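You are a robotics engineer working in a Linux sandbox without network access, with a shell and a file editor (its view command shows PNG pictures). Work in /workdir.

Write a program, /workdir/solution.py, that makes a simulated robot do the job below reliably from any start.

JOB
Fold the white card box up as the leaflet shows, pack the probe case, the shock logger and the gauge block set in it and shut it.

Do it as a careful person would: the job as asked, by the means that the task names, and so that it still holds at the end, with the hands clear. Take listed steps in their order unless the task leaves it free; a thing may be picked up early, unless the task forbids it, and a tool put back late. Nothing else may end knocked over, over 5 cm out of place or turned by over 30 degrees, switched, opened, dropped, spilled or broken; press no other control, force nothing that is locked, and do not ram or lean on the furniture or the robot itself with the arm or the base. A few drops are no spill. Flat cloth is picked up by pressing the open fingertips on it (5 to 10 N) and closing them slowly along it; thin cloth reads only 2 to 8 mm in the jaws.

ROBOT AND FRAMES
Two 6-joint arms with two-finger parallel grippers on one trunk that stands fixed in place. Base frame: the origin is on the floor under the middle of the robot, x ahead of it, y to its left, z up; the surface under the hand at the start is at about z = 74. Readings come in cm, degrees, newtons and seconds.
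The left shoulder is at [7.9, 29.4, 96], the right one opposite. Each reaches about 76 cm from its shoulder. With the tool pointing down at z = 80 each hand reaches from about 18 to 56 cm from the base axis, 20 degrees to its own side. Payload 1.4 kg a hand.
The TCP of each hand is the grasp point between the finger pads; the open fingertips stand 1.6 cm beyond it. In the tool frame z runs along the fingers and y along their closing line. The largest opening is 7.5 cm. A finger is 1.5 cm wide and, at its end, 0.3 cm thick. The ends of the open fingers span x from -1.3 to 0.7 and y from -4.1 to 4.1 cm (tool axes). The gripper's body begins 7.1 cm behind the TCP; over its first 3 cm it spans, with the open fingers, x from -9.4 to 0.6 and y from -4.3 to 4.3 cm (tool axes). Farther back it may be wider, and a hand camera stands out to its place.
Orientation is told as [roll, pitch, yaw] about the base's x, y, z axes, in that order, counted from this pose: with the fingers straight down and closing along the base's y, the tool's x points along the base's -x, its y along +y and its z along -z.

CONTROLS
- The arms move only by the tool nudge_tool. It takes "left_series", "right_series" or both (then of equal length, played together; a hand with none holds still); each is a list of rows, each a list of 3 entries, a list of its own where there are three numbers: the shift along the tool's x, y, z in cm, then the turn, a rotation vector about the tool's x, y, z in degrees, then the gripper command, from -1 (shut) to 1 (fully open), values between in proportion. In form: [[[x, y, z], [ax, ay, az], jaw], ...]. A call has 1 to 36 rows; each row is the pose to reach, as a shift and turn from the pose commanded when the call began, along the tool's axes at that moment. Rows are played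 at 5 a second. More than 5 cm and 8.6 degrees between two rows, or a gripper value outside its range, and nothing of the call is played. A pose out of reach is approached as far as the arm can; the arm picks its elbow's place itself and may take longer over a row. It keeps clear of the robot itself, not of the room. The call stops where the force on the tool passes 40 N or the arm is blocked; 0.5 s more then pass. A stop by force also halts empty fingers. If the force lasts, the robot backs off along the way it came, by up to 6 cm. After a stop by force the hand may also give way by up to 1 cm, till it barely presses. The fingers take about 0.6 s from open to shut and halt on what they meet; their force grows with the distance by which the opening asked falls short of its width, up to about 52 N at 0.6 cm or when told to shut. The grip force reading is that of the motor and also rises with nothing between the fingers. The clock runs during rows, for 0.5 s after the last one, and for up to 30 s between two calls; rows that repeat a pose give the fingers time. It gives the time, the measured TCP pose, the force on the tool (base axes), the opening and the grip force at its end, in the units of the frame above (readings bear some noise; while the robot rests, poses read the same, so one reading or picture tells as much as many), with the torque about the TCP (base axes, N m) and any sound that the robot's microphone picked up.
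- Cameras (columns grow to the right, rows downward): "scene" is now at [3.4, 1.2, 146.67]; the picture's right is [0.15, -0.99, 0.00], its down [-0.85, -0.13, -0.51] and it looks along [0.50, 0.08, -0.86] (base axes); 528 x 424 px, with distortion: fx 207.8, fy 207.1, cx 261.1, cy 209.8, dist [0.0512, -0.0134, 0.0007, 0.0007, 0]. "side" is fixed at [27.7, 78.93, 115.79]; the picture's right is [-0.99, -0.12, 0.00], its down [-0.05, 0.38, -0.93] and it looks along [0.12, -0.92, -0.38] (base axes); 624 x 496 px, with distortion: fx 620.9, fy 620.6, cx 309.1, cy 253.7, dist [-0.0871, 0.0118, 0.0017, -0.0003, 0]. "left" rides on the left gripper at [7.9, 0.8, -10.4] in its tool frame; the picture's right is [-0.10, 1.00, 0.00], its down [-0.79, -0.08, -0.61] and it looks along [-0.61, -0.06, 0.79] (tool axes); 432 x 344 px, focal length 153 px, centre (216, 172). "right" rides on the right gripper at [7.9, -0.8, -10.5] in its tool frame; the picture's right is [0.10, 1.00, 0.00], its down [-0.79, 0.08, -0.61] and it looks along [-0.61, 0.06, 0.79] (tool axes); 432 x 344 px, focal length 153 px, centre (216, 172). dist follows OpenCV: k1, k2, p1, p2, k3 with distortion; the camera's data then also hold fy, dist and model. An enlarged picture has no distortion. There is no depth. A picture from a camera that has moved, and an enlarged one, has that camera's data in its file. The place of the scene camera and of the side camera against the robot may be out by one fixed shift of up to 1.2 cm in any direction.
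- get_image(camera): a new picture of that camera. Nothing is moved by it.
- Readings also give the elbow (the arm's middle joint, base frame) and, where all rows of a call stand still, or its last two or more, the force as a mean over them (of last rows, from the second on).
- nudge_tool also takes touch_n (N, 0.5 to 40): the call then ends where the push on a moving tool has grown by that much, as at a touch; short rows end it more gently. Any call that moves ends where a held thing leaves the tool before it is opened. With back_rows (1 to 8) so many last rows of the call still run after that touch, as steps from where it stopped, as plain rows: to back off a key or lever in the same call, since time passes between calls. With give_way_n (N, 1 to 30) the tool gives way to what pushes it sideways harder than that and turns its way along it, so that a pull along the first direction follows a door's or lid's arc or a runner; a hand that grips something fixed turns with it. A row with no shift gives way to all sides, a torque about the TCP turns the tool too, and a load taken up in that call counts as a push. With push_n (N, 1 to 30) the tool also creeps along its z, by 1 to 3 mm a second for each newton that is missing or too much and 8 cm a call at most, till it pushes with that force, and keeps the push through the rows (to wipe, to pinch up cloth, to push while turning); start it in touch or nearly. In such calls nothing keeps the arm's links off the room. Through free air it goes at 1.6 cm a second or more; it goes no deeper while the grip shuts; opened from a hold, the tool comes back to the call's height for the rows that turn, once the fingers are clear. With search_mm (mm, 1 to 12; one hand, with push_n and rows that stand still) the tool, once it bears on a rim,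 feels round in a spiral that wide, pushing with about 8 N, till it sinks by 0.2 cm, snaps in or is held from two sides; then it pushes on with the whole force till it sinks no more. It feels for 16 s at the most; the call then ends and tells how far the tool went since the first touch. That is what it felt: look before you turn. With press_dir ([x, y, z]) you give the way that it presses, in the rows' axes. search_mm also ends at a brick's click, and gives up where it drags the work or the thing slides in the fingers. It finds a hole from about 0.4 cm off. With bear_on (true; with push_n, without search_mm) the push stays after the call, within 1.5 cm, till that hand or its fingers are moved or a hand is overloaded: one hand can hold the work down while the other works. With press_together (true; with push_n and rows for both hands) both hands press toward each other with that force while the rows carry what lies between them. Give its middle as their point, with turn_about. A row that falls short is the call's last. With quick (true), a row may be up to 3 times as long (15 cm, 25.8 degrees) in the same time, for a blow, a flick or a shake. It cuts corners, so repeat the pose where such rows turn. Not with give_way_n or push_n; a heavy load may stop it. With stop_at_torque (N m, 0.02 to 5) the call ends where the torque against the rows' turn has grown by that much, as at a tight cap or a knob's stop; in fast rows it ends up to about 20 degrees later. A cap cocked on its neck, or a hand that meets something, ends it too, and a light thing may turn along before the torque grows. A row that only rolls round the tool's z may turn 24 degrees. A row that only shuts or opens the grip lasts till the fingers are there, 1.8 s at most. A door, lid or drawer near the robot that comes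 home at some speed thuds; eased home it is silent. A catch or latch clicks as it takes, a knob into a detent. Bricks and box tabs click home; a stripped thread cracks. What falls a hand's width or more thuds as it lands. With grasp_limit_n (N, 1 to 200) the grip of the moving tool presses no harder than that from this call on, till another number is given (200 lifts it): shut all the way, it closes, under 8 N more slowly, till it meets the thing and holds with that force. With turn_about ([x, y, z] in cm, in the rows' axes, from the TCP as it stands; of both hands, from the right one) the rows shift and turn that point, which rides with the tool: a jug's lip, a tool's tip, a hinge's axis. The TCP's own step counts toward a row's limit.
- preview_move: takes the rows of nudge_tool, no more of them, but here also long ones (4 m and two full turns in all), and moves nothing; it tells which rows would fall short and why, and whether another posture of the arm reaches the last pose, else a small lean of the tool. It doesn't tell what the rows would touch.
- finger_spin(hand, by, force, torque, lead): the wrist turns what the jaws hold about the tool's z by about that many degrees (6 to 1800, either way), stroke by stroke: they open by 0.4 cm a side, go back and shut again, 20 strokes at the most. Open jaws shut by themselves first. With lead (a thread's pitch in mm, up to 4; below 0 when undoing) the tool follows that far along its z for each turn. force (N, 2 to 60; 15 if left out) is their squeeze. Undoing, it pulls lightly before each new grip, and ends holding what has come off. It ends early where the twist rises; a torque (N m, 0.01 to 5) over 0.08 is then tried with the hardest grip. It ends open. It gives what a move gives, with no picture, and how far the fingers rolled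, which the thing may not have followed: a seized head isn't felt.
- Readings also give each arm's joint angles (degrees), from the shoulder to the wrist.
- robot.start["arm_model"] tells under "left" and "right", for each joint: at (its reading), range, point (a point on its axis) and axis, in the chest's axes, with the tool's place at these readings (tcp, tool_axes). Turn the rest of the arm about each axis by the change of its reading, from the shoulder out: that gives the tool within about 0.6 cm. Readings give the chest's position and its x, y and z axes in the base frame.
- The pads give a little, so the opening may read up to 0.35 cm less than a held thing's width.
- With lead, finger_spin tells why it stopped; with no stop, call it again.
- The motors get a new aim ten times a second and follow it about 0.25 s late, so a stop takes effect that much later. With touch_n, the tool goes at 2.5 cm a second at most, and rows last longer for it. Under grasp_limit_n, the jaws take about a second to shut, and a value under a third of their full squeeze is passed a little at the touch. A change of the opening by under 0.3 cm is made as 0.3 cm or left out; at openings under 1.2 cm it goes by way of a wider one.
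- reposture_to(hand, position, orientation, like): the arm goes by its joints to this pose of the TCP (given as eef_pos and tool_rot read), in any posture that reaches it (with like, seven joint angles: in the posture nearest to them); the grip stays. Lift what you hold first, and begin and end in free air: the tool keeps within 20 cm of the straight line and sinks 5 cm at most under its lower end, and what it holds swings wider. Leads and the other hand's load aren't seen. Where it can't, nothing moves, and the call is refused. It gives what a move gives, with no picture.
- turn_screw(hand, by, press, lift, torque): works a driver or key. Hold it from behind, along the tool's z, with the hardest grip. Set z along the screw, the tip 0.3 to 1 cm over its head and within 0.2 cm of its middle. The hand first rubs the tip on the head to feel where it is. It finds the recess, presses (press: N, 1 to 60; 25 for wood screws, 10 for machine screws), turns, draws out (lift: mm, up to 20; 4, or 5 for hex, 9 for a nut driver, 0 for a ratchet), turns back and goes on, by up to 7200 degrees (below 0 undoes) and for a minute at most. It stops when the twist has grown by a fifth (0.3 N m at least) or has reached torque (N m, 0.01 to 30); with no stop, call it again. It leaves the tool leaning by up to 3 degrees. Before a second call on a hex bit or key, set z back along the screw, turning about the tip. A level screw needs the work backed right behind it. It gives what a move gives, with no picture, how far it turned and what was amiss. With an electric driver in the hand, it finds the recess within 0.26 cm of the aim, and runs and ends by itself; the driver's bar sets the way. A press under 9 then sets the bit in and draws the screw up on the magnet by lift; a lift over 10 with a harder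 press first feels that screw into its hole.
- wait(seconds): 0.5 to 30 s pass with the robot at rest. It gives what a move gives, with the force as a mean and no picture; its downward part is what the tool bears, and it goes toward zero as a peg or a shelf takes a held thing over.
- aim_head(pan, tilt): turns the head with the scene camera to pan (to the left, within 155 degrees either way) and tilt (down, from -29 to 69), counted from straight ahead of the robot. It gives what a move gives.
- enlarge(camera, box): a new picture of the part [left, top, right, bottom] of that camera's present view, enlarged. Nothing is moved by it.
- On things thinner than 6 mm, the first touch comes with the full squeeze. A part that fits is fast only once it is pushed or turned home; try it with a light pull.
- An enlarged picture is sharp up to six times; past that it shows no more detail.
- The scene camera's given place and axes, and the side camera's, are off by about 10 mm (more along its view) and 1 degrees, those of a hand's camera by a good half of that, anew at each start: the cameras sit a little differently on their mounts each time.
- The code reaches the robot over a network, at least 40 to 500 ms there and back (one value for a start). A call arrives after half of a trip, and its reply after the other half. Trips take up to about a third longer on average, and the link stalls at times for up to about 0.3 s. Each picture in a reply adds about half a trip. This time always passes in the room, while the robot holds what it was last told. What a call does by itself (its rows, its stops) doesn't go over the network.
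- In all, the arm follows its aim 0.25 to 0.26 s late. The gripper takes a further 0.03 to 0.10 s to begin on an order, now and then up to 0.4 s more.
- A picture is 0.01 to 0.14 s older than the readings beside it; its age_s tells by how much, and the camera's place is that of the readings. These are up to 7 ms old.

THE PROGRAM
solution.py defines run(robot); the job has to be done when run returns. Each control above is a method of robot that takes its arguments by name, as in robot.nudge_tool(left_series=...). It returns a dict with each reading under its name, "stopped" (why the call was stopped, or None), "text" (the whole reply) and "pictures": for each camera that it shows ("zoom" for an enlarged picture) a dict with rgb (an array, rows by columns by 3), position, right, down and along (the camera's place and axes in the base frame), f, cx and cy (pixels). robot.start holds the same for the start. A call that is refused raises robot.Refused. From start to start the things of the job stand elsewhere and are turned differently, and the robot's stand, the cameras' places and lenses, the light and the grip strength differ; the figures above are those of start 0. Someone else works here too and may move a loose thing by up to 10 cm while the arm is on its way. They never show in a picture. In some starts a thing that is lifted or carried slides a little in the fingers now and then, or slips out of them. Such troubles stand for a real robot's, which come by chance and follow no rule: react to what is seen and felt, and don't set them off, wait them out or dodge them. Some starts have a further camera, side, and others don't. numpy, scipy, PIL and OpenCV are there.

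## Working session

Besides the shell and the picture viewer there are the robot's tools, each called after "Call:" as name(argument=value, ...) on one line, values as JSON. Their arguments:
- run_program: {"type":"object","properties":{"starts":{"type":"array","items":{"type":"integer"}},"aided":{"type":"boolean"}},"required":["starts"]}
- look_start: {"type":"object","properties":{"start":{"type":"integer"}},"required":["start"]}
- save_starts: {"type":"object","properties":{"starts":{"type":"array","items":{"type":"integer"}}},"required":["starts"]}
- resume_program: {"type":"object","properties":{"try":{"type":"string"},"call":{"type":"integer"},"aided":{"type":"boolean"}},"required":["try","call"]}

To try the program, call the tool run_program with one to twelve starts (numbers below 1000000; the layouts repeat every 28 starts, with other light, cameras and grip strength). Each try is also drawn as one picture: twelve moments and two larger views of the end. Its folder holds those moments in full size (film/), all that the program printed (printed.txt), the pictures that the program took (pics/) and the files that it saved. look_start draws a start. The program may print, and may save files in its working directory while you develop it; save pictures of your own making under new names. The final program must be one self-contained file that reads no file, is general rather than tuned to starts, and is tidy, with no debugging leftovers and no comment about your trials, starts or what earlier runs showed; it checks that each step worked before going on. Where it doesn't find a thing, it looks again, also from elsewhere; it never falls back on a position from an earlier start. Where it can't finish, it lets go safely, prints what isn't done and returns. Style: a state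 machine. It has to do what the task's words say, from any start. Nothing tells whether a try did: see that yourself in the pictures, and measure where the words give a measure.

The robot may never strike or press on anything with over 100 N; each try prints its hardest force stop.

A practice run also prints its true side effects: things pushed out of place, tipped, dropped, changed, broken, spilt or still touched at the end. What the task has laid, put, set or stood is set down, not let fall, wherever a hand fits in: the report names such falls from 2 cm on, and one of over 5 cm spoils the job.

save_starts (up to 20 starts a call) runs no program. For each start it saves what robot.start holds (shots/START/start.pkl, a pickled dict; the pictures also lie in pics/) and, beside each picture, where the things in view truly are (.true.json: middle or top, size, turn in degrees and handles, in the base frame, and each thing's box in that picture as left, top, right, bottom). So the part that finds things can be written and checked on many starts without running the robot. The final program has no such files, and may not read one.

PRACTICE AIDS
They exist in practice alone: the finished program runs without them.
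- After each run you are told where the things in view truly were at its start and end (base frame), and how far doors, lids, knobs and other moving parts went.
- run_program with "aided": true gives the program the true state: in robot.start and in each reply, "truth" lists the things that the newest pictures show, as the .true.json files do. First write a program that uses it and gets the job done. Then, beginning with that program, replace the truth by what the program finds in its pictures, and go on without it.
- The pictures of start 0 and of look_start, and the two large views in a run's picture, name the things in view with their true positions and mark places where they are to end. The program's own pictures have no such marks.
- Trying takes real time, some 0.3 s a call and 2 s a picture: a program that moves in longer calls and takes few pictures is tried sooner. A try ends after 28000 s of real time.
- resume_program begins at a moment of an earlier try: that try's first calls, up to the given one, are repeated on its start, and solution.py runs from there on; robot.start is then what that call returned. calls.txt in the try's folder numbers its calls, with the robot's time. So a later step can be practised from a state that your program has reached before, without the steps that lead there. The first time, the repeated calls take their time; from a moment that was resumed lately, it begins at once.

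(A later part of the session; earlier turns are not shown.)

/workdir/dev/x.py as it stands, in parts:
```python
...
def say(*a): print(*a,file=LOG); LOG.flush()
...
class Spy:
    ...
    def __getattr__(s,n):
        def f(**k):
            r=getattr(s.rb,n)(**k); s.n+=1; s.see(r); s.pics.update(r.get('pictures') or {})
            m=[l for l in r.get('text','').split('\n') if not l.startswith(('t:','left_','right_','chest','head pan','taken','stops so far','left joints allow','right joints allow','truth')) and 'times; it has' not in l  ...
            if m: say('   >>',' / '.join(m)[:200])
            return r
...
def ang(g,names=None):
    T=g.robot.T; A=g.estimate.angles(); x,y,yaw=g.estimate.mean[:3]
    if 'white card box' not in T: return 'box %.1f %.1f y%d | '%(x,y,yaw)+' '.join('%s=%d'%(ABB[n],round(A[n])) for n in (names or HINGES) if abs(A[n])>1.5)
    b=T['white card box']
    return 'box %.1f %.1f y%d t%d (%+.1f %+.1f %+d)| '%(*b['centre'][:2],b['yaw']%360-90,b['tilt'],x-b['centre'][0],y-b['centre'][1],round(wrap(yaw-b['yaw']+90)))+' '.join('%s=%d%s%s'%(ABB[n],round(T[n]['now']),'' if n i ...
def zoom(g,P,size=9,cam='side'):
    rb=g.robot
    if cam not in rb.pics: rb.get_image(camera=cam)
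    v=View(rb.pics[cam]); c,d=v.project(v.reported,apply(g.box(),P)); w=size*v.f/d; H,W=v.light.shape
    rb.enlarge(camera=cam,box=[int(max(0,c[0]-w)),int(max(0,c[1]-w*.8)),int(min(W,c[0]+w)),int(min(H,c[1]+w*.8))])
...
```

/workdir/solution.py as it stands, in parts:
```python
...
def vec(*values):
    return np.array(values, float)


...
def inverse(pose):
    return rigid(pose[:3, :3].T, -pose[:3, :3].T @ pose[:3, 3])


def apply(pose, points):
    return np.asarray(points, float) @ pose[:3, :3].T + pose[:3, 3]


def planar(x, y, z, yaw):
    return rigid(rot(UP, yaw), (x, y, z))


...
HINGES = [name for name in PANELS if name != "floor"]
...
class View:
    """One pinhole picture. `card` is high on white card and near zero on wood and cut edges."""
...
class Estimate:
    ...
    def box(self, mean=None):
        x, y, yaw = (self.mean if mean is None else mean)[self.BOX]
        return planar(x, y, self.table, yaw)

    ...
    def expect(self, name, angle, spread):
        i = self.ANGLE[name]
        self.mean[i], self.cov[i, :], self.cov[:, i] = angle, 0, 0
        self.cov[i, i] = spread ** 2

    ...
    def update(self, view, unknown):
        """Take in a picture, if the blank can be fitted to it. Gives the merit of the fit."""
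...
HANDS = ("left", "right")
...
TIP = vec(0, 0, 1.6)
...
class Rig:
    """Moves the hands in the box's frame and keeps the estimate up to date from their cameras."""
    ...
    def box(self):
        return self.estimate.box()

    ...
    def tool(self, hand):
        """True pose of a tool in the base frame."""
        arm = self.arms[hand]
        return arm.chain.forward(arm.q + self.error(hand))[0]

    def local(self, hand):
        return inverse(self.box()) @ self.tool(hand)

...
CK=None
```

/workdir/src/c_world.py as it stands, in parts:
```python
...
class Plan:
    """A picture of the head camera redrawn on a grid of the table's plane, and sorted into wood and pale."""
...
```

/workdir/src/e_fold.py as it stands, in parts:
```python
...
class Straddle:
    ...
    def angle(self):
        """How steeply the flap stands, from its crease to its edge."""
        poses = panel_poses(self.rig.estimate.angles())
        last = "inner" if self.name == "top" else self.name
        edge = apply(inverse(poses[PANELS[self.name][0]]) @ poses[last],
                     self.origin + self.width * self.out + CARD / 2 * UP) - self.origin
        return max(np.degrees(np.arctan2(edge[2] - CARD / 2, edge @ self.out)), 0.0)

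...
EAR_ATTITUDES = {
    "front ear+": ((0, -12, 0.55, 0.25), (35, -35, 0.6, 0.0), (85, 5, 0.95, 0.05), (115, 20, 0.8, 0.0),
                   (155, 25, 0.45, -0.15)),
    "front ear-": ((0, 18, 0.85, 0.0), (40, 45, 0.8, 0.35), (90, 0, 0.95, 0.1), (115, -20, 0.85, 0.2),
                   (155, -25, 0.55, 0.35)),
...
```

```bash
cd /workdir; cp dev/x.py dev/x_old.py; cat > dev/sub.py <<'E'
def sub(p,*pairs):
    p='/workdir/'+p; s=open(p).read()
    for a,b in zip(pairs[::2],pairs[1::2]):
        assert a in s,(p,a); s=s.replace(a,b)
    open(p,'w').write(s)
E
python3 - <<'E'
exec(open('/workdir/dev/sub.py').read())
sub('src/e_fold.py','(0, -12, 0.55, 0.25), (35, -35','(0, -2, 0.58, 0.22), (35, -35','(0, 18, 0.85, 0.0)','(0, 8, 0.85, 0.0)')
old=open('/workdir/dev/x_old.py').read()
head=old[:old.index("def zoom(")]
head=head.replace("say('   >>',' / '.join(m)[:200])","say('   >> #%d'%s.n,' / '.join(m)[:200])")
open('/workdir/dev/x.py','w').write(head+'''
import copy,time,traceback
CHEAT=False; STOP=None; PICS=True; JOB=[None]; DUMP=open('looks.pkl','wb'); T0=time.time()
def tbox(g):
    b=g.robot.T.get('white card box')
    return planar(*b['centre'][:2],74,b['yaw']-90) if b else g.box()
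def hand(g,h):
    a=g.arms[h]; L=inverse(tbox(g))@g.tool(h); return '%s %s %s w%.1f g%.0f F%s'%(h[0],*(np.round(apply(L,vec(0,k*a.opening/2,1.6)),1) for k in (1,-1)),a.opening,a.grip,np.round(a.force@g.box()[:3,:3]).astype(int))
def armstate(g): return {h:{k:copy.deepcopy(v) for k,v in a.__dict__.items() if k!='chain'} for h,a in g.arms.items()}
_picture=Rig.picture
def picture(g,h):
    v=_picture(g,h); E=g.estimate
    pickle.dump(dict(n=g.robot.n,hand=h,arms=armstate(g),mean=E.mean.copy(),cov=E.cov.copy(),slack=E.slack.copy(),unknown=getattr(g,'unk','goods'),T=dict(g.robot.T),fresh=set(g.robot.fresh),
        by=[f.name for f in traceback.extract_stack()[-7:-1] if f.name not in ('glance','look','_look')]),DUMP); DUMP.flush(); g.unk='goods'
    return v
Rig.picture=picture
_glance=Rig.glance
def glance(g,h,unknown=None):
    g.unk=unknown; r=_glance(g,h,unknown); say('%d #%d look %s m%.2f/%d'%(g.robot.t,g.robot.n,h[0],*r),ang(g))
    if CHEAT:
        for n in HINGES:
            if n in g.robot.fresh and abs(g.angle(n)-g.robot.T[n]['now'])>2: g.estimate.expect(n,g.robot.T[n]['now'],1.0)
    return r
Rig.glance=glance
_sight_goods=sight_goods
def sight_goods(view,camera,name):
    r=_sight_goods(view,camera,name); t=JOB[0].rig.robot.T.get(name)
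    if t: say('   goods',name,t['centre'],t['yaw'],t['tilt'],'err',None if r is None else (np.round(r[:2]-t['centre'][:2],1),round((r[2]-t['yaw']+90)%180-90)))
    return r
class Stop(Exception): pass
def save(job,tag):
    g=job.rig; P=copy.copy(g.plan)
    if P is not None:
        P.view=copy.copy(P.view); P.view.rgb=P.view.rgb.astype(np.uint8); P.view.light=P.view.card=P.rgb=P.wood=P.pale=None; P.view=P.view.__dict__; P.maps={k:m.astype(np.float16) for k,m in P.maps.items()}; P=P.__dict__
    d=dict(arms=armstate(g),E=g.estimate.__dict__,start=g.robot.start0,n=g.robot.n,T=g.robot.T,plan=P,clicks=g.clicks,job={k:v for k,v in job.__dict__.items() if k!='rig'},state=tag)
    open('ck_%s.b64'%tag,'wb').write(base64.b64encode(zlib.compress(pickle.dumps(d)))); say('== checkpoint',tag,'call',g.robot.n,'t',int(g.robot.t),'real',int(time.time()-T0))
def DBG(text,picture=True):
    job=JOB[0]; g=job.rig
    if not picture and hasattr(Job,text):
        if text not in job.__dict__.setdefault('seen_states',[]): job.seen_states.append(text); save(job,text)
        else: say('== again',text)
        if text==STOP: raise Stop()
        return
    if picture and PICS:
        g.robot.get_image(camera='scene')
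        say('%d #%d %s:'%(g.robot.t,g.robot.n,text),*(hand(g,h) for h in HANDS if apply(g.local(h),TIP)[2]<20),ang(g).split('|')[1])
    else: say('%d #%d %s'%(g.robot.t,g.robot.n,text))
def begin(robot):
    rb=Spy(robot)
    if not CK:
        rb.start0={k:v for k,v in robot.start.items() if k not in('pictures','truth','text')}; JOB[0]=Job(rb); return JOB[0]
    d=pickle.loads(zlib.decompress(base64.b64decode(CK))); rb.start=rb.start0=d['start']; job=JOB[0]=Job(rb); g=job.rig; rb.n=d['n']; rb.T=d['T']; g.clicks=d['clicks']
    for h,a in g.arms.items(): a.__dict__.update(d['arms'][h])
    g.estimate.__dict__.update(d['E']); job.__dict__.update(d['job']); job.seen_states=[]
    if d['plan']:
        g.plan=Plan.__new__(Plan); g.plan.__dict__.update(d['plan']); v=View.__new__(View); v.__dict__.update(g.plan.view); v.rgb=v.rgb.astype(np.float32); g.plan.view=v
    job.find_blank=getattr(job,d['state']); return job
def run(robot):
    job=begin(robot)
    try: job.run()
    except Stop: pass
    except Exception: say(traceback.format_exc()); print(traceback.format_exc()[-400:])
    say('real',int(time.time()-T0),'t',int(job.rig.robot.t))
''')
E
cat > dev/build.sh <<'E'
#!/bin/bash
# usage: build.sh [run_dir_prefix tag]
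cd /workdir
cat src/[a-x]_*.py dev/x.py /tmp/e.py > solution.py
if [ -n "$1" ]; then R=$(ls -d runs/$1* | head -1); echo "CK='$(cat $R/ck_$2.b64)'" >> solution.py; echo $R $(grep "== checkpoint $2 " $R/log.txt); else echo "CK=None" >> solution.py; fi
python3 -m py_compile solution.py
E
cat > /tmp/e.py <<'E'
CHEAT=True; STOP='fold_sides'; Job.TRIES=2
E
dev/build.sh
```

```text
(no output)
```

Call:
run_program(starts=[27,18,8,16], aided=true)

```text
start 27: the program ran to its end; ended at 60 s after 41 calls; force stops 0; side effects: none; picture: runs/082_start27/film.png
truly, at the start (base frame, cm): white card box middle [37.6, -15.8, 74.1], turned 142.0 degrees; probe case middle [49.1, 17.9, 75.4], turned -1.0 degrees; white card box inside top [37.5, -15.9, 74.3], turned 142.0 degrees; shock logger middle [49.3, 10.2, 75.4], turned 6.0 degrees; gauge block set middle [48.9, 25.6, 75.3], turned 4.0 degrees; white card box right side middle [28.5, -8.6, 74.1], turned to 0.0 degrees (shut 90.0, open 0.0); white card box right back ear middle [21.9, -16.9, 74.1], turned to 0.0 degrees (shut 90.0, open 0.0); white card box right front ear middle [35.1, -0.1, 74.1], turned to -0.0 degrees (shut 90.0, open 0.0); white card box back wall middle [31.0, -24.1, 74.1], turned to -0.0 degrees (shut 90.0, open 0.0); white card box front wall middle [44.2, -7.4, 74.1], turned to -0.0 degrees (shut 90.0, open 0.0); white card box wall top middle [45.9, -5.2, 74.1], turned to -0.0 degrees (shut 90.0, open 0.0); white card box inner wall middle [47.6, -3.1, 74.1], turned to -0.0 degrees (shut 90.0, open 0.0); white card box left side middle [46.7, -23.0, 74.1], turned to 0.0 degrees (shut 90.0, open 0.0); white card box right lid wing middle [16.2, -25.7, 74.1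], turned to 0.0 degrees (shut 90.0, open 0.0); white card box lid middle [24.7, -32.0, 74.1], turned to -0.0 degrees (shut 90.0, open 0.0); white card box left back ear middle [40.1, -31.3, 74.1], turned to 0.0 degrees (shut 90.0, open 0.0)
truly, at the end (base frame, cm): white card box middle [37.6, -15.8, 74.1], turned 142.0 degrees; probe case middle [49.1, 17.9, 75.4], turned -1.0 degrees; white card box inside top [37.5, -15.9, 74.3], turned 142.0 degrees; shock logger middle [49.3, 10.2, 75.4], turned 6.0 degrees; gauge block set middle [48.9, 25.6, 75.3], turned 4.0 degrees; white card box back wall middle [31.0, -24.1, 74.2], turned to 0.0 degrees (shut 90.0, open 0.0); white card box left side middle [46.7, -23.0, 74.2], turned to 0.1 degrees (shut 90.0, open 0.0); white card box right side middle [28.5, -8.6, 74.2], turned to 0.0 degrees (shut 90.0, open 0.0); white card box front wall middle [44.2, -7.4, 74.2], turned to 0.0 degrees (shut 90.0, open 0.0); white card box left back ear middle [40.1, -31.3, 74.2], turned to 0.1 degrees (shut 90.0, open 0.0); white card box wall top middle [45.9, -5.3, 74.2], turned to -0.0 degrees (shut 90.0, open 0.0); white card box right back ear middle [21.9, -16.9, 74.2], turned to 0.1 degrees (shut 90.0, open 0.0); white card box left front ear middle [53.3, -14.5, 74.2], turned to -0.0 degrees (shut 90.0, open 0.0); white card box right front ear middle [35.1, -0.2, 74.2], turned to -0.0 degrees (shut 90.0, open 0.0); white card box inner wall middle [47.6, -3.1, 74.2], turned to -0.0 degrees (shut 90.0, open 0.0); white card box lid middle [24.7, -32.0, 74.2], turned to -0.0 degrees (shut 90.0, open 0.0)
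truly, parts that move: white card box right side turns from 90 (shut) to 0 (open) degrees: 0 at the start, 0 to 0 on the way, 0 at the end; white card box right back ear turns from 90 (shut) to 0 (open) degrees: 0 at the start, 0 to 0.1 on the way, 0.1 at the end; white card box right front ear turns from 90 (shut) to 0 (open) degrees: -0 at the start, -0 to -0 on the way, -0 at the end; white card box back wall turns from 90 (shut) to 0 (open) degrees: -0 at the start, -0 to 0.1 on the way, 0 at the end; white card box front wall turns from 90 (shut) to 0 (open) degrees: -0 at the start, -0 to -0 on the way, 0 at the end; white card box wall top turns from 90 (shut) to 0 (open) degrees: -0 at the start, -0 to -0 on the way, -0 at the end; white card box inner wall turns from 90 (shut) to 0 (open) degrees: -0 at the start, -0 to -0 on the way, -0 at the end; white card box left side turns from 90 (shut) to 0 (open) degrees: 0 at the start, 0 to 0.1 on the way, 0.1 at the end
Not done from this step on: find blank (the box is not where it was).

start 18: the program ran to its end; ended at 84 s after 49 calls; force stops 0; side effects: none; picture: runs/082_start18/film.png
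truly, at the start (base frame, cm): white card box middle [41.5, -14.2, 74.1], turned -150.0 degrees; probe case middle [47.4, 23.0, 75.4], turned -100.0 degrees; white card box inside top [41.5, -14.3, 74.3], turned -150.0 degrees; shock logger middle [39.8, 23.9, 75.4], turned -93.0 degrees; gauge block set middle [55.1, 22.0, 75.3], turned -95.0 degrees; white card box right front ear middle [26.1, -10.6, 74.1], turned to -0.0 degrees (shut 90.0, open 0.0); white card box right side middle [31.4, -19.9, 74.1], turned to 0.0 degrees (shut 90.0, open 0.0); white card box front wall middle [36.2, -4.9, 74.1], turned to -0.0 degrees (shut 90.0, open 0.0); white card box wall top middle [34.8, -2.5, 74.1], turned to -0.0 degrees (shut 90.0, open 0.0); white card box inner wall middle [33.4, -0.1, 74.1], turned to 0.0 degrees (shut 90.0, open 0.0); white card box right back ear middle [36.7, -29.1, 74.1], turned to 0.0 degrees (shut 90.0, open 0.0); white card box back wall middle [46.7, -23.4, 74.1], turned to -0.0 degrees (shut 90.0, open 0.0); white card box left front ear middle [46.2, 0.9, 74.1], turned to -0.0 degrees (shut 90.0, open 0.0); white card box left side middle [51.5, -8.4, 74.1], turned to 0.0 degrees (shut 90.0, open 0.0); white card box left back ear middle [56.8, -17.6, 74.1], turned to 0.0 degrees (shut 90.0, open 0.0); white card box right lid wing middle [42.7, -37.7, 74.1], turned to 0.0 degrees (shut 90.0, open 0.0)
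truly, at the end (base frame, cm): white card box middle [40.9, -11.2, 74.1], turned -151.0 degrees; probe case middle [47.4, 23.0, 75.4], turned -100.0 degrees; white card box inside top [41.0, -11.3, 74.3], turned -151.0 degrees; shock logger middle [39.8, 23.9, 75.4], turned -93.0 degrees; gauge block set middle [55.1, 22.0, 75.3], turned -95.0 degrees; white card box right side middle [30.8, -16.9, 74.2], turned to 0.3 degrees (shut 90.0, open 0.0); white card box back wall middle [46.1, -20.4, 74.1], turned to 0.0 degrees (shut 90.0, open 0.0); white card box front wall middle [35.6, -1.9, 74.2], turned to 0.1 degrees (shut 90.0, open 0.0); white card box wall top middle [34.3, 0.5, 74.2], turned to -0.0 degrees (shut 90.0, open 0.0); white card box right back ear middle [36.0, -26.1, 74.2], turned to 0.3 degrees (shut 90.0, open 0.0); white card box right front ear middle [25.5, -7.5, 74.2], turned to 0.0 degrees (shut 90.0, open 0.0); white card box left side middle [51.0, -5.4, 74.2], turned to 0.2 degrees (shut 90.0, open 0.0); white card box inner wall middle [32.9, 2.9, 74.2], turned to -0.0 degrees (shut 90.0, open 0.0); white card box left back ear middle [56.2, -14.6, 74.2], turned to 0.4 degrees (shut 90.0, open 0.0); white card box left front ear middle [45.7, 3.9, 74.2], turned to 0.0 degrees (shut 90.0, open 0.0); white card box lid middle [51.1, -29.2, 74.1], turned to -0.0 degrees (shut 90.0, open 0.0)
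truly, parts that move: white card box right front ear turns from 90 (shut) to 0 (open) degrees: -0 at the start, -0 to -0 on the way, 0 at the end; white card box right side turns from 90 (shut) to 0 (open) degrees: 0 at the start, 0 to 0.3 on the way, 0.3 at the end; white card box front wall turns from 90 (shut) to 0 (open) degrees: -0 at the start, -0 to 0.2 on the way, 0.1 at the end; white card box wall top turns from 90 (shut) to 0 (open) degrees: -0 at the start, -0 to -0 on the way, -0 at the end; white card box inner wall turns from 90 (shut) to 0 (open) degrees: 0 at the start, 0 to 0 on the way, -0 at the end; white card box right back ear turns from 90 (shut) to 0 (open) degrees: 0 at the start, 0 to 0.3 on the way, 0.3 at the end; white card box back wall turns from 90 (shut) to 0 (open) degrees: -0 at the start, -0 to -0 on the way, 0 at the end; white card box left front ear turns from 90 (shut) to 0 (open) degrees: -0 at the start, -0 to -0 on the way, 0 at the end
Not done from this step on: find blank (the box is not where it was).

start 8: the program ran to its end; ended at 37 s after 20 calls; force stops 0; side effects: none; picture: runs/082_start8/film.png
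truly, at the start (base frame, cm): white card box middle [50.6, -22.5, 74.1], turned 169.0 degrees; probe case middle [48.4, 9.7, 75.4], turned 98.0 degrees; white card box inside top [50.6, -22.6, 74.3], turned 169.0 degrees; shock logger middle [55.9, 11.2, 75.4], turned 105.0 degrees; gauge block set middle [40.8, 8.3, 75.3], turned 103.0 degrees; white card box right side middle [39.2, -20.3, 74.1], turned to 0.0 degrees (shut 90.0, open 0.0); white card box right front ear middle [41.2, -9.8, 74.1], turned to -0.0 degrees (shut 90.0, open 0.0); white card box right back ear middle [37.3, -30.7, 74.1], turned to 0.0 degrees (shut 90.0, open 0.0); white card box front wall middle [52.6, -12.0, 74.1], turned to -0.0 degrees (shut 90.0, open 0.0); white card box back wall middle [48.6, -32.9, 74.1], turned to -0.0 degrees (shut 90.0, open 0.0); white card box wall top middle [53.1, -9.3, 74.1], turned to -0.0 degrees (shut 90.0, open 0.0); white card box inner wall middle [53.6, -6.6, 74.1], turned to -0.0 degrees (shut 90.0, open 0.0); white card box right lid wing middle [36.3, -41.2, 74.1], turned to 0.0 degrees (shut 90.0, open 0.0); white card box lid middle [46.8, -42.8, 74.1], turned to 0.0 degrees (shut 90.0, open 0.0); white card box left side middle [62.0, -24.6, 74.1], turned to 0.0 degrees (shut 90.0, open 0.0); white card box left front ear middle [64.0, -14.0, 74.1], turned to -0.0 degrees (shut 90.0, open 0.0)
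truly, at the end (base frame, cm): white card box middle [45.2, -21.6, 74.1], turned 171.0 degrees; probe case middle [48.4, 9.7, 75.4], turned 98.0 degrees; white card box inside top [45.2, -21.8, 74.3], turned 171.0 degrees; shock logger middle [55.9, 11.2, 75.4], turned 105.0 degrees; gauge block set middle [40.8, 8.3, 75.3], turned 103.0 degrees; white card box front wall middle [46.9, -11.1, 74.2], turned to 0.1 degrees (shut 90.0, open 0.0); white card box wall top middle [47.3, -8.4, 74.2], turned to -0.0 degrees (shut 90.0, open 0.0); white card box inner wall middle [47.7, -5.6, 74.2], turned to -0.0 degrees (shut 90.0, open 0.0); white card box right front ear middle [35.4, -9.2, 74.2], turned to 0.0 degrees (shut 90.0, open 0.0); white card box right side middle [33.8, -19.8, 74.2], turned to 0.2 degrees (shut 90.0, open 0.0); white card box left front ear middle [58.4, -12.8, 74.2], turned to 0.0 degrees (shut 90.0, open 0.0); white card box left side middle [56.7, -23.4, 74.2], turned to 0.2 degrees (shut 90.0, open 0.0); white card box back wall middle [43.6, -32.1, 74.2], turned to 0.0 degrees (shut 90.0, open 0.0); white card box right back ear middle [32.1, -30.3, 74.2], turned to 0.2 degrees (shut 90.0, open 0.0); white card box left back ear middle [55.1, -33.8, 74.2], turned to 0.2 degrees (shut 90.0, open 0.0); goods tray middle [48.4, 9.7, 74.5], turned 101.0 degrees
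truly, parts that move: white card box right side turns from 90 (shut) to 0 (open) degrees: 0 at the start, 0 to 0.2 on the way, 0.2 at the end; white card box right front ear turns from 90 (shut) to 0 (open) degrees: -0 at the start, -0 to -0 on the way, 0 at the end; white card box right back ear turns from 90 (shut) to 0 (open) degrees: 0 at the start, 0 to 0.2 on the way, 0.2 at the end; white card box front wall turns from 90 (shut) to 0 (open) degrees: -0 at the start, -0 to 0.1 on the way, 0.1 at the end; white card box back wall turns from 90 (shut) to 0 (open) degrees: -0 at the start, -0 to -0 on the way, 0 at the end; white card box wall top turns from 90 (shut) to 0 (open) degrees: -0 at the start, -0 to -0 on the way, -0 at the end; white card box inner wall turns from 90 (shut) to 0 (open) degrees: -0 at the start, -0 to -0 on the way, -0 at the end; white card box right lid wing turns from 90 (shut) to 0 (open) degrees: 0 at the start, 0 to 0 on the way, 0 at the end

start 16: the program ran to its end; ended at 61 s after 31 calls; force stops 1, the hardest at 40 N; side effects: none; picture: runs/082_start16/film.png
truly, at the start (base frame, cm): white card box middle [32.5, -22.8, 74.1], turned -174.0 degrees; probe case middle [31.3, 12.7, 75.4], turned -97.0 degrees; white card box inside top [32.6, -23.0, 74.3], turned -174.0 degrees; shock logger middle [23.6, 13.2, 75.4], turned -90.0 degrees; gauge block set middle [39.0, 12.2, 75.3], turned -92.0 degrees; white card box front wall middle [31.5, -12.2, 74.1], turned to -0.0 degrees (shut 90.0, open 0.0); white card box wall top middle [31.2, -9.4, 74.1], turned to -0.0 degrees (shut 90.0, open 0.0); white card box left side middle [44.1, -21.7, 74.1], turned to 0.0 degrees (shut 90.0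, open 0.0); goods tray middle [31.3, 12.7, 74.5], turned -94.0 degrees; white card box left front ear middle [43.0, -11.0, 74.1], turned to -0.0 degrees (shut 90.0, open 0.0); white card box inner wall middle [31.0, -6.7, 74.1], turned to 0.0 degrees (shut 90.0, open 0.0); white card box right side middle [21.0, -23.9, 74.1], turned to 0.0 degrees (shut 90.0, open 0.0); white card box back wall middle [33.6, -33.4, 74.1], turned to -0.0 degrees (shut 90.0, open 0.0); white card box right front ear middle [19.9, -13.2, 74.1], turned to -0.0 degrees (shut 90.0, open 0.0); white card box left back ear middle [45.1, -32.2, 74.1], turned to 0.0 degrees (shut 90.0, open 0.0); white card box right back ear middle [22.0, -34.4, 74.1], turned to 0.0 degrees (shut 90.0, open 0.0)
truly, at the end (base frame, cm): white card box middle [39.9, -17.3, 74.1], turned 171.0 degrees; probe case middle [31.6, 14.2, 75.4], turned -93.0 degrees; white card box inside top [39.8, -17.5, 74.3], turned 171.0 degrees; shock logger middle [23.9, 14.2, 75.4], turned -86.0 degrees; gauge block set middle [39.3, 14.2, 75.3], turned -88.0 degrees; white card box front wall middle [41.6, -6.8, 74.2], turned to 0.1 degrees (shut 90.0, open 0.0); white card box wall top middle [42.0, -4.1, 74.2], turned to 0.2 degrees (shut 90.0, open 0.0); white card box inner wall middle [42.4, -1.4, 74.2], turned to 0.1 degrees (shut 90.0, open 0.0); white card box right side middle [28.4, -15.5, 74.2], turned to 0.5 degrees (shut 90.0, open 0.0); white card box right front ear middle [30.1, -4.9, 74.2], turned to 0.2 degrees (shut 90.0, open 0.0); white card box left side middle [51.3, -19.2, 74.2], turned to 0.5 degrees (shut 90.0, open 0.0); white card box left front ear middle [53.0, -8.6, 74.2], turned to 0.3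 degrees (shut 90.0, open 0.0); white card box back wall middle [38.2, -27.8, 74.2], turned to 0.0 degrees (shut 90.0, open 0.0); white card box right back ear middle [26.7, -25.9, 74.2], turned to 0.3 degrees (shut 90.0, open 0.0); white card box left back ear middle [49.6, -29.6, 74.2], turned to 0.4 degrees (shut 90.0, open 0.0); leaflet middle [63.9, -24.4, 87.3], turned -105.0 degrees
truly, parts that move: white card box front wall turns from 90 (shut) to 0 (open) degrees: -0 at the start, -0 to 0.6 on the way, 0.1 at the end; white card box wall top turns from 90 (shut) to 0 (open) degrees: -0 at the start, -0 to 0.2 on the way, 0.2 at the end; white card box left side turns from 90 (shut) to 0 (open) degrees: 0 at the start, 0 to 0.5 on the way, 0.5 at the end; white card box left front ear turns from 90 (shut) to 0 (open) degrees: -0 at the start, -0 to 0.3 on the way, 0.3 at the end; white card box inner wall turns from 90 (shut) to 0 (open) degrees: 0 at the start, 0 to 0.1 on the way, 0.1 at the end; white card box right side turns from 90 (shut) to 0 (open) degrees: 0 at the start, 0 to 0.5 on the way, 0.5 at the end; white card box back wall turns from 90 (shut) to 0 (open) degrees: -0 at the start, -0 to 0.1 on the way, 0 at the end; white card box right front ear turns from 90 (shut) to 0 (open) degrees: -0 at the start, -0 to 0.3 on the way, 0.2 at the end
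```

```bash
cd /workdir; ls; ls runs | tail -8; wc -l src/*.py dev/*.py; cat dev/build.sh; for s in 27 18 8 16; do echo == $s; cat runs/082_start$s/log.txt | head -60; done
```

```text
__pycache__
dev
pics
runs
shots
solution.py
src
src_080
start0
081_start27
081_start4
081_start6
081_start8
082_start16
082_start18
082_start27
082_start8
   163 src/a_geom.py
   139 src/b_blank.py
   318 src/c_vision.py
   147 src/c_world.py
   268 src/d_rig.py
   297 src/e_fold.py
   147 src/f_lid.py
   125 src/g_place.py
   271 src/h_job.py
     9 dev/base0.py
   108 dev/lib.py
    13 dev/mont.py
    12 dev/off.py
    52 dev/old_break.py
    24 dev/plan.py
     5 dev/sub.py
    37 dev/sv.py
    24 dev/vis.py
    17 dev/vtest.py
    91 dev/x.py
    85 dev/x_old.py
  2352 total
#!/bin/bash
# usage: build.sh [run_dir_prefix tag]
cd /workdir
cat src/[a-x]_*.py dev/x.py /tmp/e.py > solution.py
if [ -n "$1" ]; then R=$(ls -d runs/$1* | head -1); echo "CK='$(cat $R/ck_$2.b64)'" >> solution.py; echo $R $(grep "== checkpoint $2 " $R/log.txt); else echo "CK=None" >> solution.py; fi
python3 -m py_compile solution.py
== 27
== checkpoint find_blank call 0 t 0 real 0
4 #4 survey [ 38.4 -16.4  53. ] 0.74
8 #7 look r m0.98/211 box 37.6 -15.8 y52 t0 (+0.9 +0.2 -1)| 
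8 #7 place side+: [ 38.5 -15.6  51.4] 20.8 -> [ 40. -15.  87.] 1.8
10 #9 look r m0.97/204 box 37.6 -15.8 y52 t0 (+1.0 +0.2 -1)| 
24 #16 look r m0.20/35 box 37.5 -15.8 y52 t0 (-0.6 -0.4 +38)| 
24 #17 TROUBLE the box is not where it was: r [-2.5  3.1 10. ] [-1.8 -4.   8. ] w7.5 g0 F[-2  2 -2]  
30 #21 survey [ 38.  -16.4  53. ] 0.74
34 #24 look r m0.98/216 box 37.5 -15.8 y52 t0 (+1.0 +0.3 -1)| 
== again find_blank
39 #28 survey [ 38.  -16.4  53. ] 0.74
43 #31 look r m0.98/218 box 37.5 -15.8 y52 t0 (+1.0 +0.3 -1)| 
43 #31 place side+: [ 38.5 -15.5  51.5] 20.8 -> [ 40. -14.  87.] 1.3
44 #33 look r m0.97/205 box 37.5 -15.8 y52 t0 (+1.1 +0.2 +0)| 
58 #40 look r m0.14/28 box 37.6 -15.8 y52 t0 (-0.1 +0.3 +37)| 
58 #41 TROUBLE the box is not where it was: r [-1.4  3.2  9. ] [-0.6 -4.1  7.8] w7.5 g0 F[-1  2 -2]  
real 58 t 58
== 18
== checkpoint find_blank call 0 t 0 real 0
4 #4 survey [ 42.4 -14.4 119. ] 0.94
10 #7 look r m0.98/216 box 41.5 -14.2 y120 t0 (+0.8 +0.2 +1)| 
10 #7 place side+: [ 42.3 -14.  121.2] 21.0 -> [ 40. -11.  90.] 0.4
13 #9 look r m0.97/175 box 41.5 -14.2 y120 t0 (+0.8 +0.2 +1)| 
24 #15 look r m0.98/248 box 41.2 -12.1 y119 t0 (+0.8 +0.5 +1)| 
24 #15 place side+: [ 42.  -11.6 120.2] 18.9 -> [ 40. -11.  90.] 0.4
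28 #17 look r m0.96/179 box 41.2 -12.1 y119 t0 (+0.7 +0.4 +1)| 
40 #24 look r m0.27/66 box 41.0 -11.4 y119 t0 (-0.8 +0.3 -29)| 
40 #25 TROUBLE the box is not where it was: r [ 3.1 -0.6  8.2] [-3.3  3.3  8.8] w7.5 g0 F[ 0 -1  0]  
47 #29 survey [ 42.  -11.6 119. ] 0.92
53 #32 look r m0.97/210 box 41.0 -11.4 y119 t0 (+0.7 +0.5 +1)| 
== again find_blank
60 #36 survey [ 42.  -11.6 119. ] 0.92
66 #39 look r m0.98/208 box 41.0 -11.4 y119 t0 (+0.8 +0.3 +1)| 
66 #39 place side+: [ 41.8 -11.1 120. ] 18.4 -> [ 40. -11.  90.] 0.4
68 #41 look r m0.96/177 box 41.0 -11.4 y119 t0 (+0.8 +0.3 +1)| 
81 #48 look r m0.29/62 box 40.9 -11.2 y119 t0 (-0.5 +0.1 -30)| 
81 #49 TROUBLE the box is not where it was: r [ 3.  -0.5  7.8] [-3.4  3.3  8. ] w7.5 g0 F[ 0 -1 -1]  
real 70 t 81
== 8
== checkpoint find_blank call 0 t 0 real 0
4 #4 survey [ 51.6 -20.8  80. ] 0.95
10 #7 look r m0.97/209 box 50.6 -22.5 y79 t0 (-0.1 -0.3 +0)| 
10 #7 place side+: [ 50.5 -22.8  79.2] 10.4 -> [ 43. -22.  75.] 5.2
13 #9 look r m0.96/182 box 50.6 -22.5 y79 t0 (-0.1 -0.4 +1)| 
24 #14 look r m0.94/183 box 45.2 -21.6 y81 t0 (+0.0 -0.3 +1)| 
24 #14 place side+: [ 45.2 -21.9  82.2] 7.0 -> [ 43. -22.  75.] 5.2
36 #20 look l m0.98/255 box 45.2 -21.6 y81 t0 (-0.2 +0.6 +1)| 
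== checkpoint fold_sides call 20 t 36 real 34
real 34 t 36
== 16
== checkpoint find_blank call 0 t 0 real 0
4 #4 survey [ 35.2 -23.2  95. ] 0.82
9 #7 look r m0.97/194 box 32.5 -22.8 y96 t0 (+0.0 -0.1 +1)| 
9 #7 place side+: [ 32.5 -22.9  97.2] 44.6 -> [ 39. -17.  81.] 3.5
12 #9 look r m0.97/179 box 32.5 -22.8 y96 t0 (+0.1 -0.0 +1)| 
   >> #12 stopped in row 8 (right hand): the force on the tool passed its limit at 40 N (the readings are from after the stop); the commanded pose is now the measured one
33 #17 look r m0.97/172 box 40.6 -13.7 y82 t0 (-0.0 -0.1 +1)| 
33 #17 place side+: [ 40.6 -13.8  83.2] 14.4 -> [ 39. -17.  81.] 3.5
35 #19 look r m0.93/179 box 40.6 -13.7 y82 t0 (+0.1 -0.0 +1)| 
48 #25 look r m0.95/198 box 39.9 -17.3 y81 t0 (+0.0 -0.1 +0)| 
48 #25 place side+: [ 39.9 -17.4  81.5] 3.2 -> [ 39. -17.  81.] 3.5
59 #31 look l m0.98/225 box 39.9 -17.3 y81 t0 (+0.0 +0.3 +0)| 
== checkpoint fold_sides call 31 t 59 real 54
real 54 t 59
```

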